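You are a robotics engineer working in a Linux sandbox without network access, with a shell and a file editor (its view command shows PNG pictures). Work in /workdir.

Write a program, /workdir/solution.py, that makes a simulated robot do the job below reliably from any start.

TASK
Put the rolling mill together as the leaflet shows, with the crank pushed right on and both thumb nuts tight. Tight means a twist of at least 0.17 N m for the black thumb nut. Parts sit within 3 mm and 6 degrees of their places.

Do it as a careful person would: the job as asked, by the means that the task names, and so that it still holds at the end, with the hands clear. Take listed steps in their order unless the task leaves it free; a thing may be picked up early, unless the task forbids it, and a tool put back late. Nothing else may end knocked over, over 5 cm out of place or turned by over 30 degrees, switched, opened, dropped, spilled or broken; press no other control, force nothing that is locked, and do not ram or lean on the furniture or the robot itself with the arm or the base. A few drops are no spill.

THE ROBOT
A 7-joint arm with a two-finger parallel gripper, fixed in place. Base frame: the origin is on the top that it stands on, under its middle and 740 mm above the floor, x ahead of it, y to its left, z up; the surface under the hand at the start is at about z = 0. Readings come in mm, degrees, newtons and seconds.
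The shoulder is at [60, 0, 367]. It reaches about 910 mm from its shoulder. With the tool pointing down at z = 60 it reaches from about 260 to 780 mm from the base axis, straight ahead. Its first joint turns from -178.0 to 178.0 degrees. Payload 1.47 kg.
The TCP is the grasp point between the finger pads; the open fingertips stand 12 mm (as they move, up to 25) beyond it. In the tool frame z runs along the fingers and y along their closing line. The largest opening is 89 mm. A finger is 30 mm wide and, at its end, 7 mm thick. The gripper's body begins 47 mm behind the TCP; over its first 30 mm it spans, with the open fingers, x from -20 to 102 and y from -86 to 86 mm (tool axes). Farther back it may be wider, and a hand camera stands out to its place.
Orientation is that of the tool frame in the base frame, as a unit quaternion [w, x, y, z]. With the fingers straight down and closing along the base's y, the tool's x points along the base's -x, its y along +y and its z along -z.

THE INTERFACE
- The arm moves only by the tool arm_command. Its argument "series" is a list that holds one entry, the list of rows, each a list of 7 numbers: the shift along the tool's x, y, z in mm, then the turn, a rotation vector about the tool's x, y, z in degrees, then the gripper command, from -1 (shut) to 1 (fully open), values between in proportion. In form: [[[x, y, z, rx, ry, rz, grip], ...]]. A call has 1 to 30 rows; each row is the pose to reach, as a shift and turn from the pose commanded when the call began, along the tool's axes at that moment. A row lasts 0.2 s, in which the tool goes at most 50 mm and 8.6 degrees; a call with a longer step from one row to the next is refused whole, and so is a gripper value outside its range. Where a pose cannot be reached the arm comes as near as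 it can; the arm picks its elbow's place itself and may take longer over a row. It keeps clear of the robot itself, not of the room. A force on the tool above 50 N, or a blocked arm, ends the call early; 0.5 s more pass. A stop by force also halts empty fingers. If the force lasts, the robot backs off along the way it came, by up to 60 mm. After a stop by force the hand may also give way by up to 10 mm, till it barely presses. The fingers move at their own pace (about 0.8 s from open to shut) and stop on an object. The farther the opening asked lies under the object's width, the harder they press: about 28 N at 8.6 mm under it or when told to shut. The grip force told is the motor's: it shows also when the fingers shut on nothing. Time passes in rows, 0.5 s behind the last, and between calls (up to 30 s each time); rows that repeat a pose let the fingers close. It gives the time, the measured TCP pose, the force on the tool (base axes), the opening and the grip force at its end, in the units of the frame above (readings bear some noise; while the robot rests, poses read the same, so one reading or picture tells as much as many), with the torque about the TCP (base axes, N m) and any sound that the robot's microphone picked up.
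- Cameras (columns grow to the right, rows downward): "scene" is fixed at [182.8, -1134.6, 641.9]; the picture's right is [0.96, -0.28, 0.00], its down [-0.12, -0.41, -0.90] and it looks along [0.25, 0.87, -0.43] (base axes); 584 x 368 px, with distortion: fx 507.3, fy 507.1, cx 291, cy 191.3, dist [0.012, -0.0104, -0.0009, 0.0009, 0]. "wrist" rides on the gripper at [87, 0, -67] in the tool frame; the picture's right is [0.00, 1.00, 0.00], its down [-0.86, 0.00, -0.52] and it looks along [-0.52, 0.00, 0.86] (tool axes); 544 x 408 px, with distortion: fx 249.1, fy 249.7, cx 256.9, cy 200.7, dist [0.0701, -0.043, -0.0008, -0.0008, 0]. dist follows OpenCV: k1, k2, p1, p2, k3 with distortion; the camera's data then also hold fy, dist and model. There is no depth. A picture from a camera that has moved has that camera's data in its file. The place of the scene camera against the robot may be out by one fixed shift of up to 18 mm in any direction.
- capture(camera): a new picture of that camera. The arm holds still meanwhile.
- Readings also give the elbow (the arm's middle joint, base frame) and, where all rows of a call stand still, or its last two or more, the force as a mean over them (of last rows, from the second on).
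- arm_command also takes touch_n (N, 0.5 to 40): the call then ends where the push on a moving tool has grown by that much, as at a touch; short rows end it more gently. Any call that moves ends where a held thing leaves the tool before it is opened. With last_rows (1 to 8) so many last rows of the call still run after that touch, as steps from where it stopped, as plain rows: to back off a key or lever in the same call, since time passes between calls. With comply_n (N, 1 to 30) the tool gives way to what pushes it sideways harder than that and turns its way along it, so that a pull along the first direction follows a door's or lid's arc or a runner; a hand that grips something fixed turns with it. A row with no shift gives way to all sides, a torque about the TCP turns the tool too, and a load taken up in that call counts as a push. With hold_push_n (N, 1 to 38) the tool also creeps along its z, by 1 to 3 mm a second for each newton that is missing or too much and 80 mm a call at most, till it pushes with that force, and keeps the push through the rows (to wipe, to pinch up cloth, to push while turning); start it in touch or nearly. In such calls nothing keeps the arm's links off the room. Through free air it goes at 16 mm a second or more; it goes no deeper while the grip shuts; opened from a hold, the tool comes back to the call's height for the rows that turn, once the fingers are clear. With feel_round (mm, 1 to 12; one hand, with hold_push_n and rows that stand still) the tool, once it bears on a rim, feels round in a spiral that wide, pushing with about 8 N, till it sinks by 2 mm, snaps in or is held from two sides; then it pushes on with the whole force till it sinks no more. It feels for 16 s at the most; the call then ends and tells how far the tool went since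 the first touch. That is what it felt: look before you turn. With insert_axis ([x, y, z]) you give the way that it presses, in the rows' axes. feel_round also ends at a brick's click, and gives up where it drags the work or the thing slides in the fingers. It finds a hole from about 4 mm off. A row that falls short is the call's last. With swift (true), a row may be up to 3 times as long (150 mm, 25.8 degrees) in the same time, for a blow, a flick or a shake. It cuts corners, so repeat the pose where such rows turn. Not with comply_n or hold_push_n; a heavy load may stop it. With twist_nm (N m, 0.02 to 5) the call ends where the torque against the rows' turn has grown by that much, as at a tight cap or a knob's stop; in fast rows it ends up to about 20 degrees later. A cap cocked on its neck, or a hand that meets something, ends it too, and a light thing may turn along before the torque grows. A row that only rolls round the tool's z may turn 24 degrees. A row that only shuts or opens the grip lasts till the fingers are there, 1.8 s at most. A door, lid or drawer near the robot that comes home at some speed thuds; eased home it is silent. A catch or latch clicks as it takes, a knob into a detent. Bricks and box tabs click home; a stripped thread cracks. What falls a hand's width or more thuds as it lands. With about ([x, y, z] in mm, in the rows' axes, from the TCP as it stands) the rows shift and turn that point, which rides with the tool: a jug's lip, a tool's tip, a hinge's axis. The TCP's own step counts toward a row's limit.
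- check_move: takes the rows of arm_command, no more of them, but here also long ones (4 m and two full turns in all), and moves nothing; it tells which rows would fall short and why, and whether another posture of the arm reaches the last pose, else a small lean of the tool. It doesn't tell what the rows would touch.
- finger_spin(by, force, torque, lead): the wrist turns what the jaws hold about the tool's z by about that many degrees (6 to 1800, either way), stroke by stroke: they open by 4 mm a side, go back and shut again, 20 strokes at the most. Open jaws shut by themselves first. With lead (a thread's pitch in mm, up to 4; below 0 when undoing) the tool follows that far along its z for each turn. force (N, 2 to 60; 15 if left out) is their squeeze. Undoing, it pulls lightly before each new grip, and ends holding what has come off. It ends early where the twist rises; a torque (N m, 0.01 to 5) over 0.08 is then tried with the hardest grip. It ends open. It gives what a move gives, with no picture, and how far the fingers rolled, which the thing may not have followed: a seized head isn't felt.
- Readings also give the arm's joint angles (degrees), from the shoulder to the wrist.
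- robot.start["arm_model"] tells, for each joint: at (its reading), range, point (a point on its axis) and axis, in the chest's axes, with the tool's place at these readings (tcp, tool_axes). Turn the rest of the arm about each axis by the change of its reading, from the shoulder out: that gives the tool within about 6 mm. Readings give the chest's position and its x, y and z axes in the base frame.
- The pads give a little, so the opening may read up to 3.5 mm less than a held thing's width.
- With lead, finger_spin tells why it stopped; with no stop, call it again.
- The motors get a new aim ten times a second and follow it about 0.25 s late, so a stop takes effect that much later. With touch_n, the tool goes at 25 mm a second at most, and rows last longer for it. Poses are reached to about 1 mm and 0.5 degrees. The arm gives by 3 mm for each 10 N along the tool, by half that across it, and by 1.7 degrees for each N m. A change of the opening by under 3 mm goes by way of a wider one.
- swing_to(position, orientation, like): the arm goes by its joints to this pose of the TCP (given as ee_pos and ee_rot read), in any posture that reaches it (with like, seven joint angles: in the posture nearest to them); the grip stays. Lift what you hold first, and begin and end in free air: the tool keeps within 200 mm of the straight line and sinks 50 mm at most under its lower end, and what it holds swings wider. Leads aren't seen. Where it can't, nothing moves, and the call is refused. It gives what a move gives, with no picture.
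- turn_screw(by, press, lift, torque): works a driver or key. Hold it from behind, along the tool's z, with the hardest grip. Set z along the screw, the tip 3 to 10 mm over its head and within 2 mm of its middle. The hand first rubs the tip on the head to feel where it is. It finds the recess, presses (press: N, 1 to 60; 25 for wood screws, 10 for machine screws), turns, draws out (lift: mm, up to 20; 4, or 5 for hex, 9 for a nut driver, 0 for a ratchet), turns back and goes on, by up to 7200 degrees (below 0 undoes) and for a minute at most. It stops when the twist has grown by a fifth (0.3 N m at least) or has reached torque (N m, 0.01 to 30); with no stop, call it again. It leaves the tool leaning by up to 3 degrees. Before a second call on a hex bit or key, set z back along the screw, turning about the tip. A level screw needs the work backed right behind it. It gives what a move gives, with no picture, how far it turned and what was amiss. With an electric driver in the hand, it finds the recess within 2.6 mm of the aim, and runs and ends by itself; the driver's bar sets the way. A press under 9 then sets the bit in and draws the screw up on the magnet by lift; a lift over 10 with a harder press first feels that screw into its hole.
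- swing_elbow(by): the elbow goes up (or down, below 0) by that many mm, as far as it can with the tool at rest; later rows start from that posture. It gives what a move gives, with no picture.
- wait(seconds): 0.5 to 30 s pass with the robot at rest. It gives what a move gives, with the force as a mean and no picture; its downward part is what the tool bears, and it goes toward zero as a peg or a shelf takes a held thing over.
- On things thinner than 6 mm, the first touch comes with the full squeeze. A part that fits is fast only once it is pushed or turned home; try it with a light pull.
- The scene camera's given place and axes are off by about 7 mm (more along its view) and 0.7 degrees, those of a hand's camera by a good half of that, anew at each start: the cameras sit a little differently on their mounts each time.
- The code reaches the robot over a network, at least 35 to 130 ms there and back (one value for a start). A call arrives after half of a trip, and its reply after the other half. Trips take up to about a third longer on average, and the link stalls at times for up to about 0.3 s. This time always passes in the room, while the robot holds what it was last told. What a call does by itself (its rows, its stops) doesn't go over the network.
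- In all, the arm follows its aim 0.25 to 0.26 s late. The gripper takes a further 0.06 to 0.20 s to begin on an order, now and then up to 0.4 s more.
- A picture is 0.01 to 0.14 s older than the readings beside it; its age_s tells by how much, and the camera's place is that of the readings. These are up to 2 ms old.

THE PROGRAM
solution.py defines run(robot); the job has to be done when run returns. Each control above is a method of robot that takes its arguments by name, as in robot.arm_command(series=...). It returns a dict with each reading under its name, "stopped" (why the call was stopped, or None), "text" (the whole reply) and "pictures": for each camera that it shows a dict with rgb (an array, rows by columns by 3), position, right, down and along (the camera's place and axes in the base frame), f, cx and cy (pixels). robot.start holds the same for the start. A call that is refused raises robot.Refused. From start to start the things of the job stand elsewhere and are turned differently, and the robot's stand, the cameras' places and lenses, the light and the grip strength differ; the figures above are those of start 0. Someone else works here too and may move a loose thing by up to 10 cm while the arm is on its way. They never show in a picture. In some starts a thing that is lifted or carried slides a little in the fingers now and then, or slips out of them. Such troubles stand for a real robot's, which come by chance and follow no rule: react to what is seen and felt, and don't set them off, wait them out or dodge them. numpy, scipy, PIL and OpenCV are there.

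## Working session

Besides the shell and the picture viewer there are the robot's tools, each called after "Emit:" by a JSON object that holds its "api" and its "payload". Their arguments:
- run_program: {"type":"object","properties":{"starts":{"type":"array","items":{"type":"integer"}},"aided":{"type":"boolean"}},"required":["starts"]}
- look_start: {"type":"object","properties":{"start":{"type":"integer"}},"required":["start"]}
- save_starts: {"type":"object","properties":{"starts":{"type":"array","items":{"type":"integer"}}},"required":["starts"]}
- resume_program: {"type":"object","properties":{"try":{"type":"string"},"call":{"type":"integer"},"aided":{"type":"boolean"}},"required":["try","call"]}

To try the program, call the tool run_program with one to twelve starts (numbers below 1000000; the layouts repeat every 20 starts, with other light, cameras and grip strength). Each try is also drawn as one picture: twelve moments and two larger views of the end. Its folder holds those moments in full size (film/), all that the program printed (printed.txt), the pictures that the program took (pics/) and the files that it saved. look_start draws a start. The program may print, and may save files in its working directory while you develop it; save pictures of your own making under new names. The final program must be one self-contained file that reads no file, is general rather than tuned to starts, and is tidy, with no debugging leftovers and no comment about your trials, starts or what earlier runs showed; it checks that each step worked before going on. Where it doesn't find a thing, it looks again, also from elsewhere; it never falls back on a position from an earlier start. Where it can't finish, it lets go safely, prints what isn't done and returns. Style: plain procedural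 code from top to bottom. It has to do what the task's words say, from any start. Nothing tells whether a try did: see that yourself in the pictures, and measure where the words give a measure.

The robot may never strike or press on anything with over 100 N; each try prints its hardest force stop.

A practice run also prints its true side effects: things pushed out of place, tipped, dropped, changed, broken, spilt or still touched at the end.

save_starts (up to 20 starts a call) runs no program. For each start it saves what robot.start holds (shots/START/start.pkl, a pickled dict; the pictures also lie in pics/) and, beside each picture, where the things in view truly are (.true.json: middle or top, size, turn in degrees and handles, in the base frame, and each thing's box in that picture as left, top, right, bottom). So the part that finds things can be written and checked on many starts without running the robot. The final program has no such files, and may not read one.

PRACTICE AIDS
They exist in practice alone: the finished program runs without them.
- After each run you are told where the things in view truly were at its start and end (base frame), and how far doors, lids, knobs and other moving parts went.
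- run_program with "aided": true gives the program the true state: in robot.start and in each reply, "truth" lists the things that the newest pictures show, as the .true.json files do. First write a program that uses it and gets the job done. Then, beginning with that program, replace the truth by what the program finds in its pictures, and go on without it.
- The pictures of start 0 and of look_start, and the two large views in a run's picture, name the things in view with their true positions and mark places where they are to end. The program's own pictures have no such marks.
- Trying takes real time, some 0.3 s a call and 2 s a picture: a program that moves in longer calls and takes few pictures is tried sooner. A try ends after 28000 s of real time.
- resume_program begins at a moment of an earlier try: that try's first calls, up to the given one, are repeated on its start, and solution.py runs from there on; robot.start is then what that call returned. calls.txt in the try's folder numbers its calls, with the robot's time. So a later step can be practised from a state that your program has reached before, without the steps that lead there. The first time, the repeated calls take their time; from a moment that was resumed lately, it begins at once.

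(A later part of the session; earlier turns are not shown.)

```bash
cd /workdir; cat src/a_head.py src/b_solid.py src/c_parts.py
```

```text
"""Put the rolling mill together as its leaflet shows.

Lengths are in mm and angles in degrees. A pose is a 4x4 matrix. Every part is
a small model of convex solids; its pose is measured by laying the model's
edges over pictures of the hand camera.
"""
import functools
import itertools

import cv2
import numpy as np
from scipy import ndimage
from scipy.spatial.transform import Rotation


# ---------------------------------------------------------------- geometry

X, Y, Z = np.eye(3)
inverse = np.linalg.inv


def unit(v):
    v = np.asarray(v, float)
    return v / (np.linalg.norm(v, axis=-1, keepdims=True) + 1e-12)


def shift(x=0.0, y=0.0, z=0.0):
    pose = np.eye(4)
    pose[:3, 3] = x, y, z
    return pose


def turn(vector):
    pose = np.eye(4)
    pose[:3, :3] = Rotation.from_rotvec(vector, degrees=True).as_matrix()
    return pose


def carry(pose, points):
    return np.asarray(points, float) @ pose[:3, :3].T + pose[:3, 3]


def turn_of(pose):
    return Rotation.from_matrix(pose[:3, :3]).as_rotvec(degrees=True)


def yaw_of(pose):
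    return np.degrees(np.arctan2(pose[1, 0], pose[0, 0]))


def angle_between(a, b):
    return np.degrees(np.arccos(np.clip(unit(a) @ unit(b), -1, 1)))


def part_of(step, share):
    return shift(*step[:3, 3] * share) @ turn(turn_of(step) * share)


def differ(a, b):
    """Distance and angle between two poses."""
    return np.linalg.norm(a[:3, 3] - b[:3, 3]), np.linalg.norm(turn_of(inverse(a) @ b))



# ------------------------------------------------------------------ solids

def loft(rings):
    """A convex solid through parallel rings of corners: its faces and edges."""
    rings = np.array(rings, float)
    n = rings.shape[1]
    middle = rings.mean((0, 1))
    following = np.roll(rings, -1, 1)
    sides = unit(np.cross(following[1:] - rings[:-1], rings[1:] - following[:-1]))
    sides *= np.sign(np.sum(sides * (rings[:-1] - middle), -1, keepdims=True))
    cap = unit(np.cross(rings[0, 1] - rings[0, 0], rings[0, 2] - rings[0, 1]))
    cap *= np.sign(cap @ (rings[-1, 0] - middle))
    bands = np.concatenate([np.tile(-cap, (1, n, 1)), sides, np.tile(cap, (1, n, 1))])
    normals = np.vstack([-cap, cap, sides.reshape(-1, 3)])
    anchors = np.vstack([rings[0, 0], rings[-1, 0], rings[:-1].reshape(-1, 3)])
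    around = np.stack([rings, following, bands[:-1], bands[1:]], 2).reshape(-1, 4, 3)
    along = np.stack([rings[:-1], rings[1:], sides, np.roll(sides, 1, 1)], 2).reshape(-1, 4, 3)
    return dict(corners=rings.reshape(-1, 3), normals=normals, offsets=np.sum(normals * anchors, 1),
                low=rings.min((0, 1)), high=rings.max((0, 1)), edges=np.vstack([around, along]),
                smooth=np.r_[np.zeros(len(around), bool), np.full(len(along), n > 8)])


def oblong(x0, x1, y0, y1, z):
    return [(x0, y0, z), (x1, y0, z), (x1, y1, z), (x0, y1, z)]


def box(x0, x1, y0, y1, z0, z1):
    return loft([oblong(x0, x1, y0, y1, z0), oblong(x0, x1, y0, y1, z1)])


def rod(axis, u, v, profile, n=24):
    """A turned solid along x or z through (u, v); the profile lists (place, radius)."""
    a = np.arange(n) * 2 * np.pi / n
    rings = [np.c_[u + r * np.cos(a), v + r * np.sin(a), np.full(n, h)] for h, r in profile]
    return loft([ring if axis == "z" else ring[:, [2, 0, 1]] for ring in rings])


def depth_in(solids, points):
    """How deep points lie in a set of solids; below zero, about how far outside."""
    return np.max([np.min(s["offsets"] - points @ s["normals"].T, -1) for s in solids], 0)


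def hidden(solids, points, eye):
    """Which points have one of the solids between them and the eye."""
    rays = eye - points
    near = 0.4 / np.linalg.norm(rays, axis=1)
    behind = np.zeros(len(points), bool)
    for s in solids:
        room = s["offsets"] - 0.02 - points @ s["normals"].T
        rate = rays @ s["normals"].T
        meet = room / np.where(rate == 0, 1e-9, rate)
        enter = np.maximum(np.where(rate < 0, meet, 0).max(1), near)
        behind |= enter < np.where(rate >= 0, meet, 1).min(1)
    return behind


def make_model(solids, holes=(), spacing=1.5, paint=None, painted=1, period=360, falls=(), feet=(0, 8)):
    """Solids with points along their open edges. Holes give only the rim at their far end."""
    rims = [h["edges"][len(h["corners"]) // 2:len(h["corners"])] for h in holes]
    edges = np.vstack([s["edges"] for s in solids] + rims)
    smooth = np.concatenate([s["smooth"] for s in solids] + [np.zeros(len(r), bool) for r in rims])
    counts = np.maximum(1, np.round(np.linalg.norm(edges[:, 1] - edges[:, 0], axis=1) / spacing)).astype(int)
    index = np.repeat(np.arange(len(edges)), counts)
    share = np.concatenate([(np.arange(c) + 0.5) / c for c in counts])
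    start, end, left, right = edges[index].transpose(1, 0, 2)
    points = start + (end - start) * share[:, None]
    tangents = unit(end - start)
    is_rim = index >= len(edges) - sum(map(len, rims))
    left = np.where(is_rim[:, None], right, left)
    around = [points + 0.1 * (np.cos(a) * left + np.sin(a) * np.cross(tangents, left))
              for a in (np.arange(16) + 0.5) * np.pi / 8]
    filled = sum(depth_in(solids, ring) > 0 for ring in around)
    keep = is_rim | np.where(smooth[index], filled <= 8, (filled != 8) & (filled < 15))
    corners = np.vstack([s["corners"] for s in solids])
    middle = (corners.min(0) + corners.max(0)) / 2
    skin = np.vstack([corners, points[keep]])
    skin = skin[np.sort(np.unique(np.round(skin / (2.5 * spacing)), axis=0, return_index=True)[1])]
    core = np.vstack([(s["corners"] + s["corners"].mean(0)) / 2 for s in solids[:painted]])
    return dict(solids=solids, points=points[keep], tangents=tangents[keep], left=left[keep], right=right[keep],
                smooth=smooth[index][keep], corners=corners, skin=skin, middle=middle, half=corners.max(0) - middle,
                radius=np.linalg.norm(corners - middle, axis=1).max(), sights={}, core=core,
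                paint=paint, period=period, rests=[np.eye(4), *falls], feet=feet)


def edges_in_sight(model, eye):
    """Indices of the edge points that are seen from an eye."""
    rays = eye - model["points"]
    left, right = np.sum(model["left"] * rays, 1) > 0, np.sum(model["right"] * rays, 1) > 0
    facing = np.flatnonzero(np.where(model["smooth"], left != right, left | right))
    return facing[~hidden(model["solids"], model["points"][facing], eye)]


def distances(model, poses, other, pose, most=25.0):
    """About how far a model at each of the poses stays from another model; below zero where they meet."""
    least = np.full(len(poses), most)
    relative = inverse(pose) @ poses
    apart = np.abs(relative[:, :3, :3] @ model["middle"] + relative[:, :3, 3] - other["middle"]) - other["half"]
    close = np.flatnonzero(np.linalg.norm(np.maximum(apart, 0), axis=1) < model["radius"] + most)
    for part in np.array_split(close, len(close) // 40 + 1):
        for a, b, at in ((model, other, relative[part]), (other, model, inverse(relative[part]))):
            points = a["skin"] @ at[:, :3, :3].transpose(0, 2, 1) + at[:, None, :3, 3]
            for solid in b["solids"]:
                within = (points > solid["low"] - most) & (points < solid["high"] + most)
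                i, j = np.nonzero(within[..., 0] & within[..., 1] & within[..., 2])
                if len(i):
                    np.minimum.at(least, part[i], -depth_in([solid], points[i, j]))
    return least


# ------------------------------------------------------------------- parts

BOTH = (1, -1)
FULL_OPENING = 89.0
LENS_ON_TOOL = shift(87, 0, -67) @ turn(Y * -31.1) @ turn(Z * 90)


def frame_solids():
    solids = [box(-86.5, 57.3, -61.3, 61.3, 0, 12.2), box(-77.2, -73.7, -23, 23, 12.2, 16), box(-53, -49.5, -23, 23, 12.2, 16)]
    for a in BOTH:
        solids += [box(32 * a, 47.8 * a, -13.7, 13.7, 12.2, 50), box(-32, 32, 40.8 * a, 49.8 * a, 12.2, 38.7),
                   box(-77.2, -49.5, 23 * a, 26.5 * a, 12.2, 16)]
        for b in BOTH:
            post = [oblong(32 * a, 47.8 * a, 13.7 * b, 49.8 * b, z) for z in (12.2, 122.1)]
            top = 148.4 if a == b else 134.6
            solids += [loft(post + [oblong(33.9 * a, 45.9 * a, 15.6 * b, 49.8 * b, 126)]),
                       rod("z", 40 * a, 40 * b, [(126, 2.65), (top, 2.65)], 12)]
    return solids


def flanges(height):
    return [box(8.95 * a, 11.85 * a, 12.9 * b, 16.8 * b, 0, height) for a in BOTH for b in BOTH]


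def bearing_solids():
    cheeks = [loft([oblong(-11.85, 11.85, inner * b, 12.9 * b, z) for inner, z in ((6.55, 0), (6.55, 27.3), (8.95, 31))])
              for b in BOTH]
    return [box(-11.85, 11.85, -6.55, 6.55, 0, 9.4)] + cheeks + flanges(31)


def roller_solids(end, lands):
    return [rod("x", 0, 0, [(-64, 16), (-54, 16)]), rod("x", 0, 0, [(-54, 5.9), (end, 5.9)], 12)] + [
        rod("x", 0, 0, [(a, 14.9), (b, 14.9)]) for a, b in lands]


def make_models():
    """Each kind of thing with its paint, the ways it may lie, and the turn about z that leaves it alike."""
    on_x, on_y = [turn(Y * 90 * a) for a in BOTH], [turn(X * 90 * a) for a in BOTH]
    stand = [box(-140, 140, -130, 220, 70, 100), rod("z", 0, 0, [(0, 125), (70, 125)], 12), rod("z", 60, 0, [(100, 64), (420, 64)], 12)]
    easel = loft([oblong(-210, 210, 0, 193, 0), oblong(-210, 210, 0, 193, 4), oblong(-210, 210, 150, 156, 270)])
    cradles = [box(35.5 * a, 44.5 * a, y + 6.5 * b, y + 13.5 * b, 8, 30) for a in BOTH for b in BOTH for y in (35, 100)]
    rests = [box(-120, -5, y - 4, y + 4, 8, 16) for y in (40, 100)] + [rod("z", x, y, [(8, 9), (16, 9)], 12)
                                                                       for x, y in ((85, -75), (0, -40), (-85, -40))]
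    rests += [box(29, 41, 56, 84, 8, 80), rod("x", 70, 66.6, [(41, 5), (67, 5)], 12), rod("z", 85, -75, [(16, 3), (24, 3)], 12)]
    lands = [(-27, -20.5), (-14.5, -9.8), (-5.2, 0.1), (3.2, 7.3), (9.8, 27)]
    guard = [box(-9.25, -6.95, -22, 22, 0, 108), box(-6.95, 9.25, -19.7, 19.7, 105.7, 108)]
    guard += [box(-6.95, 9.25, 19.7 * b, 22 * b, 0, 108) for b in BOTH]
    plate = [box(-29, 29, -18, 18, 0, 10)] + [box(29 * a, 51 * a, -51, 51, 0, 10) for a in BOTH]
    plate += [rod("z", x, 0, [(10, 3.9), (23.5, 3.9)], 12) for x in (-40, 0, 40)]
    plate_holes = [rod("z", 40 * a, 40 * b, [(0, 3.5), (10, 3.5)], 12) for a in BOTH for b in BOTH]
    handle = [rod("x", 0, 46.4, [(-28.6, 6), (28.6, 6)], 12), rod("z", 0, 0, [(0, 16), (10, 16)]),
              rod("z", 0, 0, [(10, 7.2), (42, 7.2)], 12)]
    crank = [rod("x", 0, 0, [(-12.35, 11), (12.35, 11)]), box(-5.5, 1.5, -5.4, 5.4, -47, -9),
             rod("x", 0, -39.7, [(1.5, 6.9), (36.5, 6.9)], 12)]
    bores = [rod("x", 0, 0, [(0, 6.3), (12.35 * a, 6.3)], 12) for a in BOTH]
    nut = [rod("z", 0, 0, [(5, 12.3), (15, 12.3)]), rod("z", 0, 0, [(0, 7.5), (5, 7.5)])]
    return {
        "frame": make_model(frame_solids(), spacing=3, paint="blue", painted=15, feet=(0,)),
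        "stand": make_model(stand, spacing=5),
        "leaflet": make_model([loft([oblong(-210, 210, 0, 4, 4), oblong(-210, 210, 150, 154, 268)])], spacing=6),
        "easel": make_model([easel], spacing=6),
        "roller tray": make_model([box(-130, 130, -145, 145, 0, 8)] + cradles, [box(-123, 123, -138, 138, 0, 8)], spacing=4),
        "gear tray": make_model([box(-135, 135, -145, 145, 0, 8)] + rests, [box(-128, 128, -138, 138, 0, 8)], spacing=4),
        "plate": make_model(plate, plate_holes, spacing=2, paint="blue", painted=3, period=180, feet=(0, 8, 16)),
        "guard": make_model(guard, spacing=2, paint="yellow", painted=4, falls=on_x + on_y),
        "gear": make_model([rod("z", 0, 0, [(0, 24), (10, 24)], 36)], [rod("z", 0, 0, [(0, 4.5), (10, 4.5)], 12)],
                           paint="yellow", period=0, feet=(0, 8, 16)),
        "handle": make_model(handle, paint="red", period=180, falls=[turn(X * 103)]),
        "long roller": make_model(roller_solids(80, [(-27, 27)]), paint="dark", feet=(0, 12)),
        "grooved roller": make_model(roller_solids(52, lands), paint="dark", feet=(0, 12)),
        "crank": make_model(crank, bores, paint="dark", falls=[turn(X * 96 * a) for a in BOTH]),
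        "bearing": make_model(bearing_solids(), paint="bronze", painted=3, period=180, falls=on_x[:1] + on_y[:1]),
        "pressure block": make_model([box(-11.85, 11.85, -12.9, 12.9, 0, 12)] + flanges(12), paint="dark", period=180),
        "nut": make_model(nut, [rod("z", 0, 0, [(5, 3.2), (15, 3.2)], 12)], paint="dark", period=0,
                          falls=[turn(X * 50), turn(X * 90), turn(X * 180)]),
    }


MODELS = make_models()


def fingertip(gap):
    """How far the fingertips stand beyond the TCP."""
    return np.sqrt(55 ** 2 - (gap / 2 - 9) ** 2) - 30


def finger_solids(gap):
    tip, side = fingertip(gap), gap / 2
    solids = []
    for b in BOTH:
        solids += [loft([oblong(-15, 15, side * b, (side + thick) * b, tip - back) for thick, back in ((7, 0), (13, 17), (13, 38))]),
                   loft([oblong(-17, 17, side * b, (side + 14) * b, tip - 38), oblong(-19, 19, side * b, (side + 42) * b, tip - 61),
                         oblong(-19, 19, 0, 58 * b, -100)])]
    return solids


PALM = [loft([oblong(-20, 20, -50, 50, -47), oblong(-34, 34, -50, 50, -110)]), box(58, 103, -23, 23, -115, -56),
        box(-56, -30, -22, 22, -118, -68), box(-40, 62, -42, 42, -190, -108)]


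@functools.cache
def hand_model(gap):
    return make_model(finger_solids(gap) + PALM, spacing=1.6)
```

```bash
cd /workdir; cat src/d_sight.py src/d_match.py src/d_find.py
```

```text
# ---------------------------------------------------------------- pictures

now = {"mount": np.eye(4), "white": np.ones(3)}


def make_picture(raw, gap):
    """A picture of the hand camera, with a mask of what the fingers leave free."""
    told = shift(*raw["position"])
    told[:3, :3] = Rotation.from_matrix(np.transpose([raw["right"], raw["down"], raw["along"]])).as_matrix()
    picture = dict(rgb=raw["rgb"], told=told, focus=np.array([raw["f"], raw.get("fy", raw["f"])]),
                   centre=np.array([raw["cx"], raw["cy"]]), dist=np.array(raw.get("dist", np.zeros(5))))
    covered = np.zeros(raw["rgb"].shape[:2], np.uint8)
    for solid in finger_solids(gap) + PALM[:1]:
        seen = carry(inverse(LENS_ON_TOOL @ now["mount"]), solid["corners"])
        pixels = seen[:, :2] / np.maximum(seen[:, 2:], 8) * picture["focus"] + picture["centre"]
        cv2.fillConvexPoly(covered, cv2.convexHull(pixels.astype(np.int32)), 1)
    covered[int(picture["centre"][1] + 0.7 * picture["focus"][1]):] = 1
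    picture["free"] = cv2.erode(1 - cv2.dilate(covered, np.ones((25, 25))), np.ones((7, 7)), borderValue=0)
    return picture


def eye_of(picture):
    return (picture["told"] @ now["mount"])[:3, 3]


def project(picture, points, mount=None):
    """Pixels of points; those out of the lens's field get a pixel far outside."""
    seen = carry(inverse(picture["told"] @ (now["mount"] if mount is None else mount)), points)
    depth = np.maximum(seen[..., 2], 1e-3)
    x, y = seen[..., 0] / depth, seen[..., 1] / depth
    k1, k2, p1, p2, k3 = picture["dist"]
    r = x * x + y * y
    scale = 1 + r * (k1 + r * (k2 + r * k3)) + 2 * (p1 * y + p2 * x)
    pixels = np.stack([x * scale + p2 * r, y * scale + p1 * r], -1) * picture["focus"] + picture["centre"]
    return np.where(r[..., None] < 2.3, pixels, -1e4)


def sample(image, pixels, how=cv2.INTER_LINEAR):
    """An image's values at an array of pixels; zero outside it."""
    grid = pixels.astype(np.float32).reshape(-1, pixels.shape[-2], 2)
    return cv2.remap(image, grid, None, how).reshape(pixels.shape[:-1] + image.shape[2:])


def in_view(picture, pixels):
    return sample(picture["free"], pixels, cv2.INTER_NEAREST) > 0


def white_of(pictures):
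    """The colour in which the camera shows the arm's white base."""
    spots = np.array([now["shoulder"] + (0, y, z) for y in (-10, 0, 10) for z in range(-230, -140, 10)])
    colours = np.vstack([sample(p["rgb"] * p["free"][..., None], project(p, spots)) for p in pictures]).astype(float)
    colours = colours[(colours.min(1) > 100) & (colours.max(1) < 250) & (colours.min(1) > 0.7 * colours.max(1))]
    return np.median(colours / colours[:, 1:2], 0) if len(colours) else np.ones(3)


PAINTS = ("plain", "blue", "yellow", "red", "bronze", "dark")


def paints(picture):
    """For each pixel, from 0 to 255, how well it matches each paint."""
    def above(value, low, high):
        return np.clip((value - low) / (high - low), 0, 1)

    if "paints" not in picture:
        rgb = cv2.GaussianBlur(picture["rgb"], (0, 0), 0.7).astype(np.float32) / now["white"].astype(np.float32) + 6
        r, g, b = cv2.split(rgb)
        warm, ruddy, golden = (r - b) / (r + b), (r - g) / (r + g), (g - b) / (g + b)
        light = rgb.max(2)
        around = cv2.resize(cv2.medianBlur(picture["rgb"].max(2)[::4, ::4], 21), light.shape[::-1]) + 6.0
        layers = [above(warm, 0.17, 0.11), above(warm, -0.1, -0.18),
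                  above(golden, 0.2, 0.3) * above(ruddy, 0.17, 0.12) * above(light, 50, 80),
                  above(ruddy, 0.27, 0.37) * above(golden, 0.18, 0.1), above(warm, 0.36, 0.48) * above(ruddy, 0.08, 0.13) * above(golden, 0.12, 0.2),
                  above(light / around, 0.85, 0.6) * above(warm, 0.16, 0.08) * above(warm, -0.24, -0.16)]
        picture["paints"] = (255 * np.dstack(layers)).astype(np.uint8)
    return picture["paints"]


# ---------------------------------------------------------------- matching

things = [dict(kind="stand", pose=np.eye(4))]


def shades(picture):
    if "shades" not in picture:
        picture["shades"] = cv2.GaussianBlur((picture["rgb"] / np.float32(255)) ** np.float32(0.8), (0, 0), 0.6)
    return picture["shades"]


def grain(picture):
    """The direction of the edge at each pixel, as a complex number of twice its angle; near 0 where there is none."""
    if "grain" not in picture:
        slope = (cv2.Sobel(shades(picture), -1, 1, 0) + 1j * cv2.Sobel(shades(picture), -1, 0, 1)) / 8
        field = (slope ** 2).sum(2) / ((np.abs(slope) ** 2).sum(2) + 0.03 ** 2)
        picture["grain"] = (field * picture["free"]).astype(np.complex64)
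    return picture["grain"]


def centre_of(thing):
    return carry(thing["pose"], MODELS[thing["kind"]]["middle"])


def screened(points, eye, screens):
    """Which points are hidden from an eye by other things."""
    behind = np.zeros(len(points), bool)
    for thing in screens:
        model, back = MODELS[thing["kind"]], inverse(thing["pose"])
        rays, to_thing = unit(points - eye), centre_of(thing) - eye
        near = np.flatnonzero(to_thing @ to_thing - (rays @ to_thing) ** 2 < model["radius"] ** 2)
        if len(near):
            behind[near] |= hidden(model["solids"], carry(back, points[near]), carry(back, eye))
    return behind


def outline(model, pose, picture, most, screens=()):
    """Some of the model's edge points that a picture shows, their pixels, and the way across each edge."""
    eye = eye_of(picture)
    local = carry(inverse(pose), eye) - model["middle"]
    span = np.linalg.norm(local)
    key = (*np.round(local / span * 12).tolist(), round(np.log(span) * 4))
    if key not in model["sights"]:
        model["sights"][key] = edges_in_sight(model, local + model["middle"]).astype(np.int16)
    seen = model["sights"][key]
    seen = seen[np.linspace(0, len(seen) - 1, min(most, len(seen))).astype(int)]
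    points = carry(pose, model["points"][seen])
    pixels, ahead = project(picture, np.stack([points, points + model["tangents"][seen] @ pose[:3, :3].T]))
    keep = in_view(picture, pixels) & ~screened(points, eye, screens) & (np.abs(ahead - pixels).max(1) * span > 60)
    return model["points"][seen[keep]], pixels[keep], unit(ahead - pixels)[keep, ::-1] * (1, -1), keep.mean()


def nearest_edges(picture, pixels, across, spread):
    """How far along each given direction the nearest clear edge lies, and how clear it is."""
    steps = np.arange(-2 * spread - 2, 2 * spread + 2.01, 0.5)
    line = pixels[:, None] + steps[:, None] * across[:, None]
    before, profile, after = [sample(shades(picture), line + k * across[:, None, ::-1] * (1, -1), cv2.INTER_CUBIC)
                              for k in (-1, 0, 1)]
    profile = (before + profile + after) / 3
    slope = np.linalg.norm(profile[:, 2:] - profile[:, :-2], axis=2)
    slope *= slope > 0.6 * np.linalg.norm(after - before, axis=2)[:, 1:-1]
    a, b, c = slope[:, :-2], slope[:, 1:-1], slope[:, 2:]
    merit = ((b >= a) & (b > c)) * np.minimum(b, 0.15) * np.exp(-0.5 * (steps[2:-2] / spread) ** 2)
    best = merit.argmax(1)
    a, b, c, merit = (v[np.arange(len(pixels)), best] for v in (a, b, c, merit))
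    offset = steps[2:-2][best] + 0.25 * (a - c) / np.minimum(a - 2 * b + c, -1e-9)
    return offset * (merit > 0), np.clip((b - 0.015) / 0.05, 0, 1) * (merit > 0)


LOOSE = np.array([20, 20, 20, 15, 15, 15.0])
LEVEL = np.array([20, 20, 20, 0, 0, 15.0])
ON_TABLE = np.array([20, 20, 0, 0, 0, 15.0])


def refine(kind, pose, pictures, play=LOOSE, spreads=(2.5, 1.5, 1, 1), screens=(), calibrate=False, most=300):
    """Draw a model's edges onto those of the pictures. Play is how far the pose may give, along and
    about the base's axes; with calibrate the camera's seat on the hand gives too."""
    model = MODELS[kind]
    play = np.r_[play, np.array([8, 8, 8, 1, 1, 1.0]) * calibrate]
    free, gone = np.flatnonzero(play), np.zeros(12)

    def changed(step):
        middle = carry(pose, model["middle"])
        return (shift(*(middle + step[:3])) @ turn(step[3:6]) @ shift(*-middle) @ pose,
                now["mount"] @ shift(*step[6:9]) @ turn(step[9:]))

    for spread in spreads:
        trials = [changed(0.1 * np.eye(12)[k]) for k in free]
        rates, offsets, weights = [np.zeros((0, len(free)))], [[]], [[]]
        for picture in pictures:
            points, pixels, across, _ = outline(model, pose, picture, most, screens)
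            if len(points) > 5:
                offset, clear = nearest_edges(picture, pixels, across, spread)
                moved = np.array([project(picture, carry(p, points), m) for p, m in trials])
                rates.append(10 * np.sum((moved - pixels) * across, 2).T)
                offsets.append(offset)
                weights.append(clear)
        rates, offsets, weights = np.vstack(rates), np.concatenate(offsets), np.concatenate(weights)
        step, pull = np.zeros(12), 4 / play[free] ** 2
        for k in range(6):
            trust = weights / (1 + ((offsets - rates @ step[free]) / (spread * max(0.5, 1.1 - 0.2 * k))) ** 2)
            step[free] = np.linalg.solve(rates.T @ (rates * trust[:, None]) + np.diag(pull + 0.05),
                                         rates.T @ (trust * offsets) - pull * gone[free])
        pose, now["mount"] = changed(step)
        gone += step
    return pose


def agreement(kind, pose, pictures, screens=()):
    """The share of a model's edges that the pictures bear out, from 0 to 1."""
    found, total = 0, 0.3
    for picture in pictures:
        points, pixels, across, share = outline(MODELS[kind], pose, picture, 300, screens)
        if len(points) > 5:
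            offset, clear = nearest_edges(picture, pixels, across, 1)
            found += share * np.mean(clear * np.exp(-0.5 * (offset / 0.8) ** 2))
            total += share
    return found / max(total - 0.3, 0.6)


def search(kind, place, pictures, rests, reach, pitch):
    """The best pose for each way to lie, among all turns and shifts that bring the model's paint near a place."""
    model = MODELS[kind]
    spot, grid = model["core"].mean(0), np.arange(-reach, reach + 0.1, pitch)
    shifts = np.array(list(itertools.product(grid, grid, model["feet"])))
    arm = np.linalg.norm((model["corners"] - spot)[:, :2], axis=1).max()
    results = []
    for rest in rests:
        rest = shift(z=-carry(rest, model["corners"])[:, 2].min()) @ rest
        rest = shift(*-carry(rest, spot)[:2]) @ rest
        period = model["period"] if abs(rest[2, 2]) > 0.999 else 360
        yaws = np.linspace(0, period, int(np.radians(period) * max(arm, 25) / pitch / 1.6) + 1, endpoint=False)
        poses = [shift(*place[:2]) @ turn(Z * yaw) @ rest for yaw in yaws]
        scores = np.zeros((len(poses), len(shifts)), np.float32)
        for picture in pictures:
            field = grain(picture)
            middle = carry(poses[0], spot)
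            moves = np.round(project(picture, middle + shifts) - project(picture, middle)).astype(int) @ (1, field.shape[1])
            for k, pose in enumerate(poses):
                _, pixels, across, share = outline(model, pose, picture, 70)
                if len(pixels):
                    cells = np.round(pixels).astype(int) @ (1, field.shape[1])
                    wanted = ((across @ (1, -1j)) ** 2).astype(np.complex64)
                    scores[k] += (field.take(moves[:, None] + cells, mode="clip") @ wanted).real * share / len(cells)
        k, j = np.unravel_index(scores.argmax(), scores.shape)
        results.append((scores[k, j] / len(pictures), shift(*shifts[j]) @ poses[k]))
    return sorted(results, key=lambda result: -result[0])


def best_views(pictures, point, count, screens=()):
    """The nearest pictures in which a point is in plain view."""
    around = point + np.array([(0, 0, 0), (15, 0, 0), (-15, 0, 0), (0, 15, 0), (0, -15, 0)])
    clear = [p for p in pictures if np.mean(in_view(p, project(p, around)) & ~screened(around, eye_of(p), screens)) > 0.7]
    return sorted(clear, key=lambda p: np.linalg.norm(eye_of(p) - point))[:count]


def vote(pictures, middle, reach, height, pitch, screens=()):
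    """A level grid of points and, for each paint, how well all the pictures that see a point agree on it."""
    steps = np.arange(-reach, reach + 0.1, pitch)
    grid = np.stack(np.meshgrid(middle[0] + steps, middle[1] + steps, height, indexing="ij"), -1)[:, :, 0]
    total, count = np.zeros(grid.shape[:2] + (len(PAINTS),)), np.zeros(grid.shape[:2])
    for picture in pictures:
        pixels = project(picture, grid)
        seen = in_view(picture, pixels)
        seen[seen] = ~screened(grid[seen], eye_of(picture), screens)
        total += sample(paints(picture), pixels, cv2.INTER_NEAREST) * seen[..., None] / 255
        count += seen
    return grid, total / np.maximum(count, min(len(pictures), 2.5))[..., None]


# ----------------------------------------------------------------- finding

WANTED = {"plate": 1, "guard": 1, "gear": 2, "handle": 1, "long roller": 1, "grooved roller": 1, "crank": 1,
          "bearing": 4, "pressure block": 2, "nut": 2}


def inside(thing, points):
    return depth_in(MODELS[thing["kind"]]["solids"], carry(inverse(thing["pose"]), points))


def find_frame(pictures):
    grid, votes = vote(pictures, (400, 100), 640, 70, 8)
    blue = ndimage.uniform_filter(votes[..., PAINTS.index("blue")] ** 2, 11)
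    place = grid[np.unravel_index(blue.argmax(), blue.shape)]
    views = best_views(pictures, place, 5)
    if blue.max() > 0.3 and views:
        pose = search("frame", place, views, [np.eye(4)], 28, 4)[0][1]
        return refine("frame", pose, views, ON_TABLE, (5, 3, 2, 1.5))


def plain_oblongs(pictures, length, width, count):
    """Poses of the best plain-coloured oblongs of that size on the table, clear of what is known."""
    grid, votes = vote(pictures, (400, 100), 640, 12, 8)
    plain = votes[..., 0] * (np.maximum(np.abs(grid[..., 0]) - 170, np.abs(grid[..., 1] - 45) - 205) > 0)
    for thing in things:
        plain *= inside(thing, grid) < -10
    offsets = np.stack(np.meshgrid(*[np.arange(-280, 281, 8)] * 2, indexing="ij"), -1)
    yaws, merits = np.arange(0, 180, 3), []
    for yaw in yaws:
        out = (np.abs(offsets @ turn(Z * yaw)[:2, :2]) - (length / 2, width / 2)).max(-1)
        core, border = out < 0, (out >= 0) & (out < 30)
        merits.append(cv2.filter2D(plain, -1, core / core.sum() - 0.5 * border / border.sum(), borderType=cv2.BORDER_CONSTANT))
    merits = np.array(merits)
    for _ in range(count):
        k, i, j = np.unravel_index(merits.argmax(), merits.shape)
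        yield shift(*grid[i, j, :2]) @ turn(Z * yaws[k])
        merits[:, np.linalg.norm(grid - grid[i, j], axis=2) < 0.8 * width] = -1


def find_fixtures(pictures):
    """Add the leaflet's easel and the two trays to the things."""
    trials = [refine("leaflet", place @ turn(Z * yaw) @ shift(y=-95), pictures, ON_TABLE, (10, 7, 4, 2, 1.5))
              for place in plain_oblongs(pictures, 420, 190, 2) for yaw in (0, 180)]
    merits = [agreement("leaflet", pose, pictures) for pose in trials]
    log("leaflet", np.round(merits, 2))
    things.append(dict(kind="easel", pose=trials[np.argmax(merits)], merit=max(merits)))
    for place in list(plain_oblongs(pictures, 276, 250, 2)):
        views = best_views(pictures, place[:3, 3], 4, things)
        trials = [dict(kind=kind, pose=refine(kind, place @ turn(Z * yaw), views, ON_TABLE, (8, 5, 3, 1.5)))
                  for kind in ("roller tray", "gear tray") for yaw in (0, 90, 180, 270)]
        for trial in trials:
            trial["merit"] = agreement(trial["kind"], trial["pose"], views, things)
        log("tray", np.round([t["merit"] for t in trials], 2))
        things.append(max(trials, key=lambda trial: trial["merit"]))


def paint_spots(pictures, middle, reach, screens):
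    """For each paint, the places where the pictures agree on a patch of it, the clearest first."""
    layers = [vote(pictures, middle, reach, height, 4, screens) for height in (12, 28, 50)]
    spots = {}
    for k, paint in enumerate(PAINTS[1:], 1):
        width = {"blue": 7, "yellow": 2.5}.get(paint, 1.3)
        strength = np.array([ndimage.gaussian_filter(votes[..., k] ** 2, width) for _, votes in layers])
        best = strength.max(0)
        peaks = np.argwhere((best == ndimage.maximum_filter(best, int(4 * width + 3))) & (best > 0.05))
        spots[paint] = [(best[i, j], layers[strength[:, i, j].argmax()][0][i, j])
                        for i, j in sorted(peaks.tolist(), key=lambda peak: -best[tuple(peak)])]
    return spots


def paint_share(kind, pose, pictures, screens):
    model = MODELS[kind]
    points, values = carry(pose, model["core"]), [[0]]
    for picture in pictures:
        pixels = project(picture, points)
        seen = in_view(picture, pixels) & ~screened(points, eye_of(picture), screens)
        values.append(sample(paints(picture), pixels, cv2.INTER_NEAREST)[seen, PAINTS.index(model["paint"])] / 255)
    return np.concatenate(values).mean()


def judge(kind, pose, pictures, screens):
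    """A thing refined from a first guess, with how well the pictures bear it out."""
    pose = refine(kind, pose, pictures, screens=screens)
    edges, paint = agreement(kind, pose, pictures, screens), paint_share(kind, pose, pictures, screens)
    return dict(kind=kind, pose=pose, merit=edges * min(1, 0.4 + 1.5 * paint), edges=edges, paint=paint)


def overlap(thing, others):
    points = carry(thing["pose"], MODELS[thing["kind"]]["skin"])
    near = [o for o in others if np.linalg.norm(centre_of(o) - centre_of(thing)) < MODELS[o["kind"]]["radius"] + MODELS[thing["kind"]]["radius"]]
    return any(max(inside(o, points).max(), inside(thing, carry(o["pose"], MODELS[o["kind"]]["skin"])).max()) > 4.5
               or np.linalg.norm(centre_of(o) - centre_of(thing)) < 15 for o in near)


def find_parts(pictures, wanted, middle, reach):
    """Look for parts of the wanted kinds and numbers round a place, besides the known things."""
    screens = [t for t in things if t["kind"] in ("frame", "easel", "stand")]
    spots, guesses = paint_spots(pictures, middle, reach, screens), []
    for kind in wanted:
        model = MODELS[kind]
        free = [place for _, place in spots[model["paint"]] if all(inside(t, place) < -4 for t in screens)]
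        for place in free[:{"dark": 16, "bronze": 9}.get(model["paint"], 4)]:
            views = best_views(pictures, place, 4, screens)
            if views:
                found = search(kind, place, views, model["rests"], 18 if kind in ("plate", "guard") else 9, 3)
                guesses += [dict(judge(kind, pose, views, screens), coarse=score) for score, pose in found[:2] if score > 0.15]
    chosen = []
    for guess in sorted(guesses, key=lambda guess: -guess["merit"]):
        if not overlap(guess, things + chosen):
            guess["spare"] = sum(t["kind"] == guess["kind"] for t in chosen) >= wanted[guess["kind"]]
            chosen.append(guess)
    return chosen
```

```bash
cd /workdir; cat src/e_arm.py src/f_look.py my/m_collect.py my/dev.py my/load.py my/mock.py my/build.sh
```

```text
# --------------------------------------------------------------------- arm

class Trouble(Exception):
    """A step could not be done as planned."""


def reading(reply):
    """Keep what a reply tells about the arm."""
    w, x, y, z = reply["ee_rot"]
    tool = shift(*reply["ee_pos"])
    tool[:3, :3] = Rotation.from_quat([x, y, z, w]).as_matrix()
    now.update(tool=tool, gap=reply["finger_gap"], joints=np.array(reply["joint angles"], float),
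               force=np.array(reply.get("mean force", reply["ft_force"]), float), stopped=reply["stopped"])
    return reply


def arm_poses(joints):
    """For rows of joint angles: the tool's poses, and each joint's point and axis."""
    arm = now["arm"]
    chain = np.tile(now["chest"], (len(joints), 1, 1))
    points, axes = [], []
    for i, (point, axis) in enumerate(zip(np.array(arm["point"]), unit(arm["axis"]))):
        points.append(chain[:, :3, :3] @ point + chain[:, :3, 3])
        axes.append(chain[:, :3, :3] @ axis)
        link = np.tile(np.eye(4), (len(joints), 1, 1))
        link[:, :3, :3] = Rotation.from_rotvec(np.outer(joints[:, i] - arm["at"][i], axis), degrees=True).as_matrix()
        link[:, :3, 3] = point - link[:, :3, :3] @ point
        chain = chain @ link
    tool = shift(*arm["tcp"])
    tool[:3, :3] = np.transpose(arm["tool_axes"])
    return chain @ tool, np.stack(points, 1), np.stack(axes, 1)


def postures(poses, seed=None):
    """Joint angles for tool poses, with the elbow up, and whether each is reached with room to spare."""
    poses = np.asarray(poses)
    low, high = np.transpose(now["arm"]["range"]) + np.array([[8, 5, 110, 28, 60, 25, 12], [-8, -5, -110, -4, -60, -25, -12]])
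    if seed is None:
        wrist = poses[:, :3, 3] - 247 * poses[:, :3, 2] - now["shoulder"]
        bearing = np.degrees(np.arctan2(wrist[:, 1], wrist[:, 0]))
        joints = np.tile([0.0, 15, 0, 110, 0, 55, 0], (len(poses), 1))
        joints[:, 0] = bearing
        facing = np.degrees(np.arctan2(poses[:, 1, 0] + poses[:, 0, 1], poses[:, 0, 0] - poses[:, 1, 1]))
        joints[:, 6] = (bearing - facing + 180) % 360 - 180
    else:
        joints = np.array(np.broadcast_to(seed, (len(poses), 7)))
    for _ in range(24):
        joints = np.clip(joints, low, high)
        tools, points, axes = arm_poses(joints)
        twist = Rotation.from_matrix(poses[:, :3, :3] @ tools[:, :3, :3].transpose(0, 2, 1)).as_rotvec()
        miss = np.c_[poses[:, :3, 3] - tools[:, :3, 3], 250 * twist]
        if np.abs(miss).max() < 0.2:
            break
        rates = np.concatenate([np.cross(axes, tools[:, None, :3, 3] - points), 250 * axes], 2)
        stiffness = np.where((joints <= low) | (joints >= high), 1e3, [1, 1, 8, 1, 1, 1, 1]) * 60.0
        normal = rates @ rates.transpose(0, 2, 1) + stiffness[:, :, None] * np.eye(7)
        step = np.degrees(np.linalg.solve(normal, rates @ miss[:, :, None])[:, :, 0])
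        joints = joints + step / np.maximum(1, np.abs(step).max(1, keepdims=True) / 25)
    return np.clip(joints, low, high), np.abs(miss).max(1) < 1.5


def room(poses, joints, gap, held=None, skip=()):
    """For each tool pose, how far arm, hand and held part stay from the table and the things, up to 25."""
    poses = np.asarray(poses)
    bodies = [(hand_model(round(gap)), poses)] + ([(MODELS[held["kind"]], poses @ held["grip"])] if held else [])
    others = [t for t in things if not any(t is s for s in skip)]
    least = np.full(len(poses), 25.0)
    for model, at in bodies:
        least = np.minimum(least, (at[:, 2, :3] @ model["corners"].T).min(1) + at[:, 2, 3])
        for thing in others:
            least = np.minimum(least, distances(model, at, MODELS[thing["kind"]], thing["pose"]))
    _, points, axes = arm_poses(joints)
    balls = [(poses[:, :3, 3] - back * poses[:, :3, 2], 48) for back in (200, 247)]
    balls += [(points[:, 4] - back * axes[:, 4], 62) for back in (0, 60, 120, 180, 240, 300)]
    for centres, radius in balls:
        least = np.minimum(least, centres[:, 2] - radius)
        for thing in others:
            if thing["kind"] in ("frame", "easel", "guard", "stand"):
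                least = np.minimum(least, -inside(thing, centres) - radius)
    return least


def between(a, b, pace=46.0, turning=8.0):
    """Poses on the straight way from a to b, a row apart."""
    step = inverse(a) @ b
    n = max(1, int(np.ceil(max(np.linalg.norm(step[:3, 3]) / pace, np.linalg.norm(turn_of(step)) / turning))))
    return [a @ part_of(step, k / n) for k in range(1, n + 1)]


def follow(poses, opening=None, **options):
    """Send the tool through poses, one a row. True if it got to the last one."""
    if opening is not None:
        now["opening"] = opening
    grip = float(np.clip(2 * now["opening"] / FULL_OPENING - 1, -1, 1))
    while poses:
        steps = [inverse(now["aim"]) @ pose for pose in poses[:30]]
        steps = list(itertools.takewhile(lambda step: np.linalg.norm(turn_of(step)) < 150, steps))
        rows = [[*map(float, step[:3, 3]), *map(float, turn_of(step)), grip] for step in steps]
        reading(now["robot"].arm_command(series=[rows], **options))
        now["aim"], poses = poses[len(steps) - 1], poses[len(steps):]
        if now["stopped"]:
            now["aim"] = now["tool"]
            return False
    now["aim"] = now["aim"] @ part_of(inverse(now["aim"]) @ now["tool"], 0.3)
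    return True


def straight(goal, opening=None, pace=46.0, **options):
    return follow(between(now["aim"], goal, pace), opening, **options)


def azimuth_of(point):
    return np.degrees(np.arctan2(*(point[:2] - now["shoulder"][:2])[::-1]))


def raised(pose, joints, height):
    """The posture with the tool lifted to a height, and drawn in from the ends of its reach."""
    out = (pose[:3, 3] - now["shoulder"]) * (1, 1, 0)
    lift = max(0, height - pose[2, 3])
    move = unit(out) * np.clip(np.clip(np.linalg.norm(out), 290, 700) - np.linalg.norm(out), -lift / 3, lift / 2) + lift * Z
    return postures([shift(*move) @ pose], joints)[0][0]


def way_through(stops):
    """Postures a row apart on the way through the given ones, and the tool's poses at them."""
    fine = np.vstack([np.linspace(a, b, 60, endpoint=False) for a, b in zip(stops, stops[1:])] + [stops[-1]])
    tools = arm_poses(fine)[0]
    steps = inverse(tools[:-1]) @ tools[1:]
    rows = np.maximum(np.linalg.norm(steps[:, :3, 3], axis=1) / 45, np.degrees(Rotation.from_matrix(steps[:, :3, :3]).magnitude()) / 7.8)
    clock = np.r_[0, np.cumsum(rows + 1e-9)]
    times = np.linspace(0, clock[-1], int(np.ceil(clock[-1])) + 1)
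    joints = np.transpose([np.interp(times, clock, angle) for angle in fine.T])
    return joints, arm_poses(joints)[0]


def travel(goal, joints, opening=None):
    """Take the tool to a pose by the lowest way that is free."""
    start, gap = now["aim"], now["opening"] if opening is None else opening
    gap = now["gap"] if now["held"] else gap
    first = postures([start], now["posture"])[0][0]
    need = min(20, room([start, goal], np.array([first, joints]), gap, now["held"]).min() - 1.5)
    near = np.linalg.norm((goal - start)[:2, 3]) < 130
    best = None
    for height in [0] * int(near) + [190, 250, 320, 380, 440]:
        way, poses = way_through([first, raised(start, first, height), raised(goal, joints, height), joints])
        least = room(np.vstack([poses, arm_poses((way[1:] + way[:-1]) / 2)[0]]), np.vstack([way, (way[1:] + way[:-1]) / 2]), gap, now["held"]).min()
        if best is None or least > best[0]:
            best = least, poses
        if least >= need:
            break
    least, poses = best
    if least < min(need, 4):
        raise Trouble("no free way")
    before, after, n = inverse(poses[0]) @ start, inverse(poses[-1]) @ goal, len(poses) - 1
    arrived = follow([poses[k] @ part_of(before, 1 - k / n) @ part_of(after, k / n) for k in range(1, n + 1)], opening)
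    now["posture"] = joints if arrived else postures([now["tool"]], now["joints"])[0][0]
    if not arrived:
        raise Trouble(f"stopped on the way: {now['stopped']}")
    if differ(now["tool"], goal)[0] > 6 or np.abs(now["joints"] - joints).max() > 55:
        swing(goal, joints)


def swing(goal, joints):
    """Go to a pose by the joints, which also brings the arm back to its planned posture."""
    x, y, z, w = Rotation.from_matrix(goal[:3, :3]).as_quat()
    log("SWING", np.round(differ(now["tool"], goal), 1), now["joints"].round(), joints.round())
    try:
        reading(now["robot"].swing_to(position=goal[:3, 3].tolist(), orientation=[w, x, y, z], like=joints.tolist()))
    except now["robot"].Refused as refusal:
        raise Trouble(f"the arm can't get there: {refusal}")
    now.update(aim=now["tool"], posture=joints)


def begin(robot):
    """Note the arm's build, and bring it, well above everything, into the elbow-up posture."""
    chest = shift(*robot.start["chest position"])
    chest[:3, :3] = np.transpose(robot.start["chest axes"])
    arm = robot.start["arm_model"]
    now.update(robot=robot, arm=arm, chest=chest, shoulder=carry(chest, arm["point"][0]), opening=FULL_OPENING, held=None)
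    reading(robot.start)
    now.update(aim=now["tool"], posture=now["joints"])


# ----------------------------------------------------------------- looking

def snap():
    return make_picture(now["robot"].capture(camera="wrist")["pictures"]["wrist"], now["gap"])


def upright_tool(azimuth, radius, height, twist):
    """The tool pointing down; with no twist its camera is on the side away from the robot."""
    return shift(*now["shoulder"][:2], height) @ turn(Z * azimuth) @ shift(radius) @ turn(Z * twist) @ turn(X * 180)


def take_posture():
    """Rise above everything and bring the arm into its elbow-up posture, looking back at its own base."""
    straight(shift(z=max(0, 410 - now["tool"][2, 3])) @ now["aim"])
    azimuth = azimuth_of(now["tool"][:3, 3])
    for radius in (300, 400):
        pose = upright_tool(azimuth, radius, 400, 0)
        try:
            swing(pose, postures([pose])[0][0])
            break
        except Trouble:
            continue
    pose = upright_tool(-35, 250, 350, 0)
    travel(pose, postures([pose])[0][0])


def survey(stagger=0):
    """Pictures of the whole table from above the leaflet: out along a near arc and back along a far one."""
    stops = [(azimuth + stagger, 370, -90) for azimuth in range(-72, 79, 25)]
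    stops += [(azimuth + stagger, 630, 90) for azimuth in range(93, -52, -18)]
    pictures = []
    for azimuth, radius, twist in stops:
        pose = upright_tool(azimuth, radius, 322, twist)
        travel(pose, postures([pose])[0][0])
        pictures.append(snap())
    return pictures


def look_at(target, distance, earlier=(), apart=70):
    """Take a picture of a place from near by, from another side than the earlier pictures."""
    outward, screens = azimuth_of(target), [t for t in things if t["kind"] in ("frame", "easel", "stand", "guard", "gear tray")]
    screens = [t for t in screens if np.linalg.norm(centre_of(t) - target) > 35]
    poses, costs = [], []
    for bearing, slant, far in itertools.product(range(-150, 151, 30), (31.1, 47, -28), (1, 1.35)):
        lens = shift(*target) @ turn(Z * (outward + bearing)) @ turn(Y * (180 + slant)) @ turn(Z * -90) @ shift(z=-distance * far)
        sides = [angle_between((eye_of(p) - target)[:2], (lens[:3, 3] - target)[:2]) for p in earlier]
        poses.append(lens @ inverse(LENS_ON_TOOL))
        costs.append(differ(poses[-1], now["aim"])[1] / 40 + 6 * (far - 1) + {31.1: 0, 47: 1.5, -28: 2}[slant]
                     + max(0, apart - min(sides, default=apart)) / 8)
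    joints, reached = postures(poses)
    costs = np.array(costs) + np.abs(joints[:, 6] - now["posture"][6]) / 100
    around = target + 14 * np.vstack([np.eye(3), -np.eye(3)[:2]])
    for k in np.flatnonzero(reached)[np.argsort(costs[reached])]:
        eye = carry(poses[k], LENS_ON_TOOL[:3, 3])
        if screened(around, eye, screens).sum() < 2 and room(poses[k][None], joints[k][None], FULL_OPENING)[0] > 18:
            travel(poses[k], joints[k], FULL_OPENING)
            return snap()
    raise Trouble("no free view")


def log(*a):
    print(*a)


def run(robot):
    import pickle, time
    begin(robot)
    take_posture()
    pictures = [snap()]
    now["white"] = white_of(pictures)
    pictures += survey()
    frame = dict(kind="frame", pose=find_frame(pictures))
    frame["pose"] = refine("frame", frame["pose"], best_views(pictures, centre_of(frame), 8), ON_TABLE, (4, 3, 2, 1.5), calibrate=True)
    things.append(frame)
    import builtins
    globals()["log"] = lambda *a: None
    find_fixtures(pictures)
    globals()["log"] = print
    close = []
    for _ in range(4):
        close.append(look_at(centre_of(frame), 260, close, 85))
    frame["pose"] = refine("frame", frame["pose"], close + best_views(pictures, centre_of(frame), 6), ON_TABLE, (4, 3, 2, 1.5, 1, 1), calibrate=True, most=600)
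    found = [t for t in find_parts(pictures + close, WANTED, centre_of(frame), 560) if not t["spare"]]
    things.extend(found)
    shots = []
    for t in sorted(found, key=lambda t: azimuth_of(centre_of(t))):
        if abs(t["pose"][2, 2]) > 0.995 and t["merit"] > 0.6 and sum(s[0] == t["kind"] for s in shots) or t["kind"] in ("plate", "gear") and len(shots) % 3:
            continue
        try:
            a = look_at(centre_of(t), 200); b = look_at(centre_of(t), 170, [a])
            shots.append((t["kind"], t["pose"]))
        except Trouble as e:
            print(t["kind"], e)
    pickle.dump(dict(things=things, shots=shots, mount=now["mount"]), open("log.pkl", "wb"))
    print(time.process_time())
exec(open('my/load.py').read())
for f in('a_head','b_solid','c_parts','d_sight','d_match'): exec(open(f'src/{f}.py').read())
now['shoulder']=np.array([60,0,367.])
def overlay(kind,T,p,sc=3,pad=12,gam=.7,screens=()):
    pts,uv,_,_=outline(MODELS[kind],T,p,400,screens)
    if len(uv)==0: return np.zeros((9,9,3),np.uint8)
    a=np.maximum(uv.min(0)-pad,0).astype(int); b=(uv.max(0)+pad).astype(int)
    im=p['rgb'][a[1]:b[1],a[0]:b[0],::-1]
    if sc>20: sc=sc/max(im.shape)
    im=cv2.resize(((im/255.)**gam*255).astype(np.uint8),None,fx=sc,fy=sc,interpolation=cv2.INTER_CUBIC)
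    for q in (uv-a+.5)*sc-.5: cv2.circle(im,(int(round(q[0])),int(round(q[1]))),1,(0,255,0),-1)
    return im
def calibrated(s):
    now['mount']=np.eye(4)
    P=[make_picture(p,88.8) for p in load(survey_dir(s))]; now['white']=white_of(P)
    tr=[x for x in truth(s) if 'frame' in x['name']][0]
    T=shift(*tr['centre'][:2])@turn(Z*tr['yaw'])@shift(14.6)
    refine('frame',T,best_views(P,np.array(tr['centre']),8),np.array([.1,.1,0,0,0,1.]),(4,3,2.5,1.5,1),calibrate=True)
    return P
def ortho(P,T,xr,yr,z,sc,n=3,grid=20):
    loc=np.stack(np.meshgrid(np.arange(xr[0],xr[1],1/sc),np.arange(yr[1],yr[0],-1/sc),[z*1.]),-1)[:,:,0]; W=carry(T,loc)
    acc=0;cnt=0
    for p in P:
        uv=project(p,W); w=in_view(p,uv)*(300/np.linalg.norm(W-eye_of(p),axis=2))**n
        acc=acc+sample(p['rgb'],uv,cv2.INTER_CUBIC)*w[...,None];cnt=cnt+w
    im=(acc/(cnt[...,None]+1e-12))[...,::-1].astype(np.uint8); g=im.copy()
    for u in range(int(np.ceil(xr[0]/grid))*grid,xr[1],grid):
        x=int((u-xr[0])*sc); cv2.line(g,(x,0),(x,9999),(0,255,0),1); [cv2.putText(i,str(u),(x+1,10),0,.33,(255,255,255),1) for i in(im,g)]
    for v in range(int(np.ceil(yr[0]/grid))*grid,yr[1],grid):
        y=int((yr[1]-v)*sc); cv2.line(g,(0,y),(9999,y),(0,255,0),1); [cv2.putText(i,str(v),(1,y-1),0,.33,(255,255,255),1) for i in(im,g)]
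    return cv2.addWeighted(im,.75,g,.25,0)
exec(open('src/d_find.py').read())
def log(*a): print('   ',*a)
NAMES={'frame':'rolling mill frame','plate':'mill top plate','guard':'yellow gear guard','gear':'brass adjusting gear','handle':'red adjusting handle','long roller':'long shaft roller','grooved roller':'grooved roller','crank':'rolling mill crank','bearing':'bronze bearing block','pressure block':'steel pressure block','nut':'black thumb nut'}
def report(found,tr,allofthem=False):
    used=set(); line=[]
    for t in found:
        c=centre_of(t); d,i=min((np.linalg.norm(c-x['centre']),i) for i,x in enumerate(tr)); x=tr[i]
        tilt=angle_between(t['pose'][:3,2],Z)
        ok=d<8 and x['name']==NAMES[t['kind']]
        if ok: used.add(i)
        if ok and not t.get('spare') and d<3 and not allofthem: line.append(f"{t['kind'][:4]} {t['merit']:.2f}/{d:.1f}"); continue
        if t['merit']>.3 or ok or not t.get('spare'): print(f"   {'ok ' if ok else 'BAD'} {'spare' if t.get('spare') else ''} {t['kind']} {c.round()} m={t['merit']:.2f} e={t['edges']:.2f} p={t['paint']:.2f} c={t.get('coarse',0):.2f} tilt {tilt:.0f} | {x['name']} d={d:.1f} tilt {x['tilt']}")
    print('   '+' '.join(line))
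    for i,x in enumerate(tr):
        if i not in used and 'frame' not in x['name']: print('   MISSED',x['name'],x['centre'],x['tilt'])
for f in open('my/pieces').read().split()[6:]: exec(open(f).read())
exec(open('my/mock.py').read())
STANDING=things[0]
def reset(): things[:]=[STANDING]
import sys,glob,pickle,json,time
sys.path.insert(0,'/workdir/my')
import numpy as np, cv2
from geo import loadpic
from mont import mont
def survey_dir(s): return 'runs/011_start0' if s==0 else f'runs/012_start{s}'
def load(d):
    F=sorted(glob.glob(d+'/pics/*wrist.png'))
    return [loadpic(f) for f in F]
def truth(s): return json.load(open(f'shots/{s%20}/pics/000_scene.true.json'))['things']
def start(s): return pickle.load(open(f'shots/{s%20}/start.pkl','rb'))
"""kinematic mock: exact motion, no pictures"""
class Mock:
    class Refused(Exception): pass
    def __init__(s,n):
        s.start=start(n); w,x,y,z=s.start['ee_rot']; s.T=shift(*s.start['ee_pos']); s.T[:3,:3]=Rotation.from_quat([x,y,z,w]).as_matrix(); s.q=np.array(s.start['joint angles']); s.t=0; s.gap=89.; s.n=0
    def rep(s):
        x,y,z,w=Rotation.from_matrix(s.T[:3,:3]).as_quat(); s.n+=1
        return {'stopped':None,'text':'','clock':s.t,'ee_pos':s.T[:3,3].tolist(),'ee_rot':[w,x,y,z],'ft_force':[0,0,0],'ft_torque':[0,0,0],'finger_gap':s.gap,'joint angles':s.q.tolist()}
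    def arm_command(s,series,**o):
        T0=s.T; assert 1<=len(series[0])<=30
        for r in series[0]:
            T=T0@shift(*r[:3])@turn(np.array(r[3:6])); d,a=differ(s.T,T); assert d<=50 and a<=8.6,(d,a); s.T=T; s.t+=.2; s.gap=44.5*(r[6]+1)
            s.q=postures([T],s.q)[0][0]
        s.t+=.6; return s.rep()
    def swing_to(s,position,orientation,like):
        w,x,y,z=orientation; s.T=shift(*position); s.T[:3,:3]=Rotation.from_quat([x,y,z,w]).as_matrix(); s.q=np.array(like); s.t+=4; return s.rep()
    def capture(s,camera):
        p=dict(s.start['pictures']['wrist']); L=s.T@LENS_ON_TOOL; p['position']=L[:3,3]; p['right'],p['down'],p['along']=L[:3,:3].T; return {'pictures':{'wrist':p}}
#!/bin/bash
# usage: build.sh piece...   (concatenates into solution.py)
cd /workdir; cat "$@" > solution.py; python3 -m py_compile solution.py && wc -l solution.py
```

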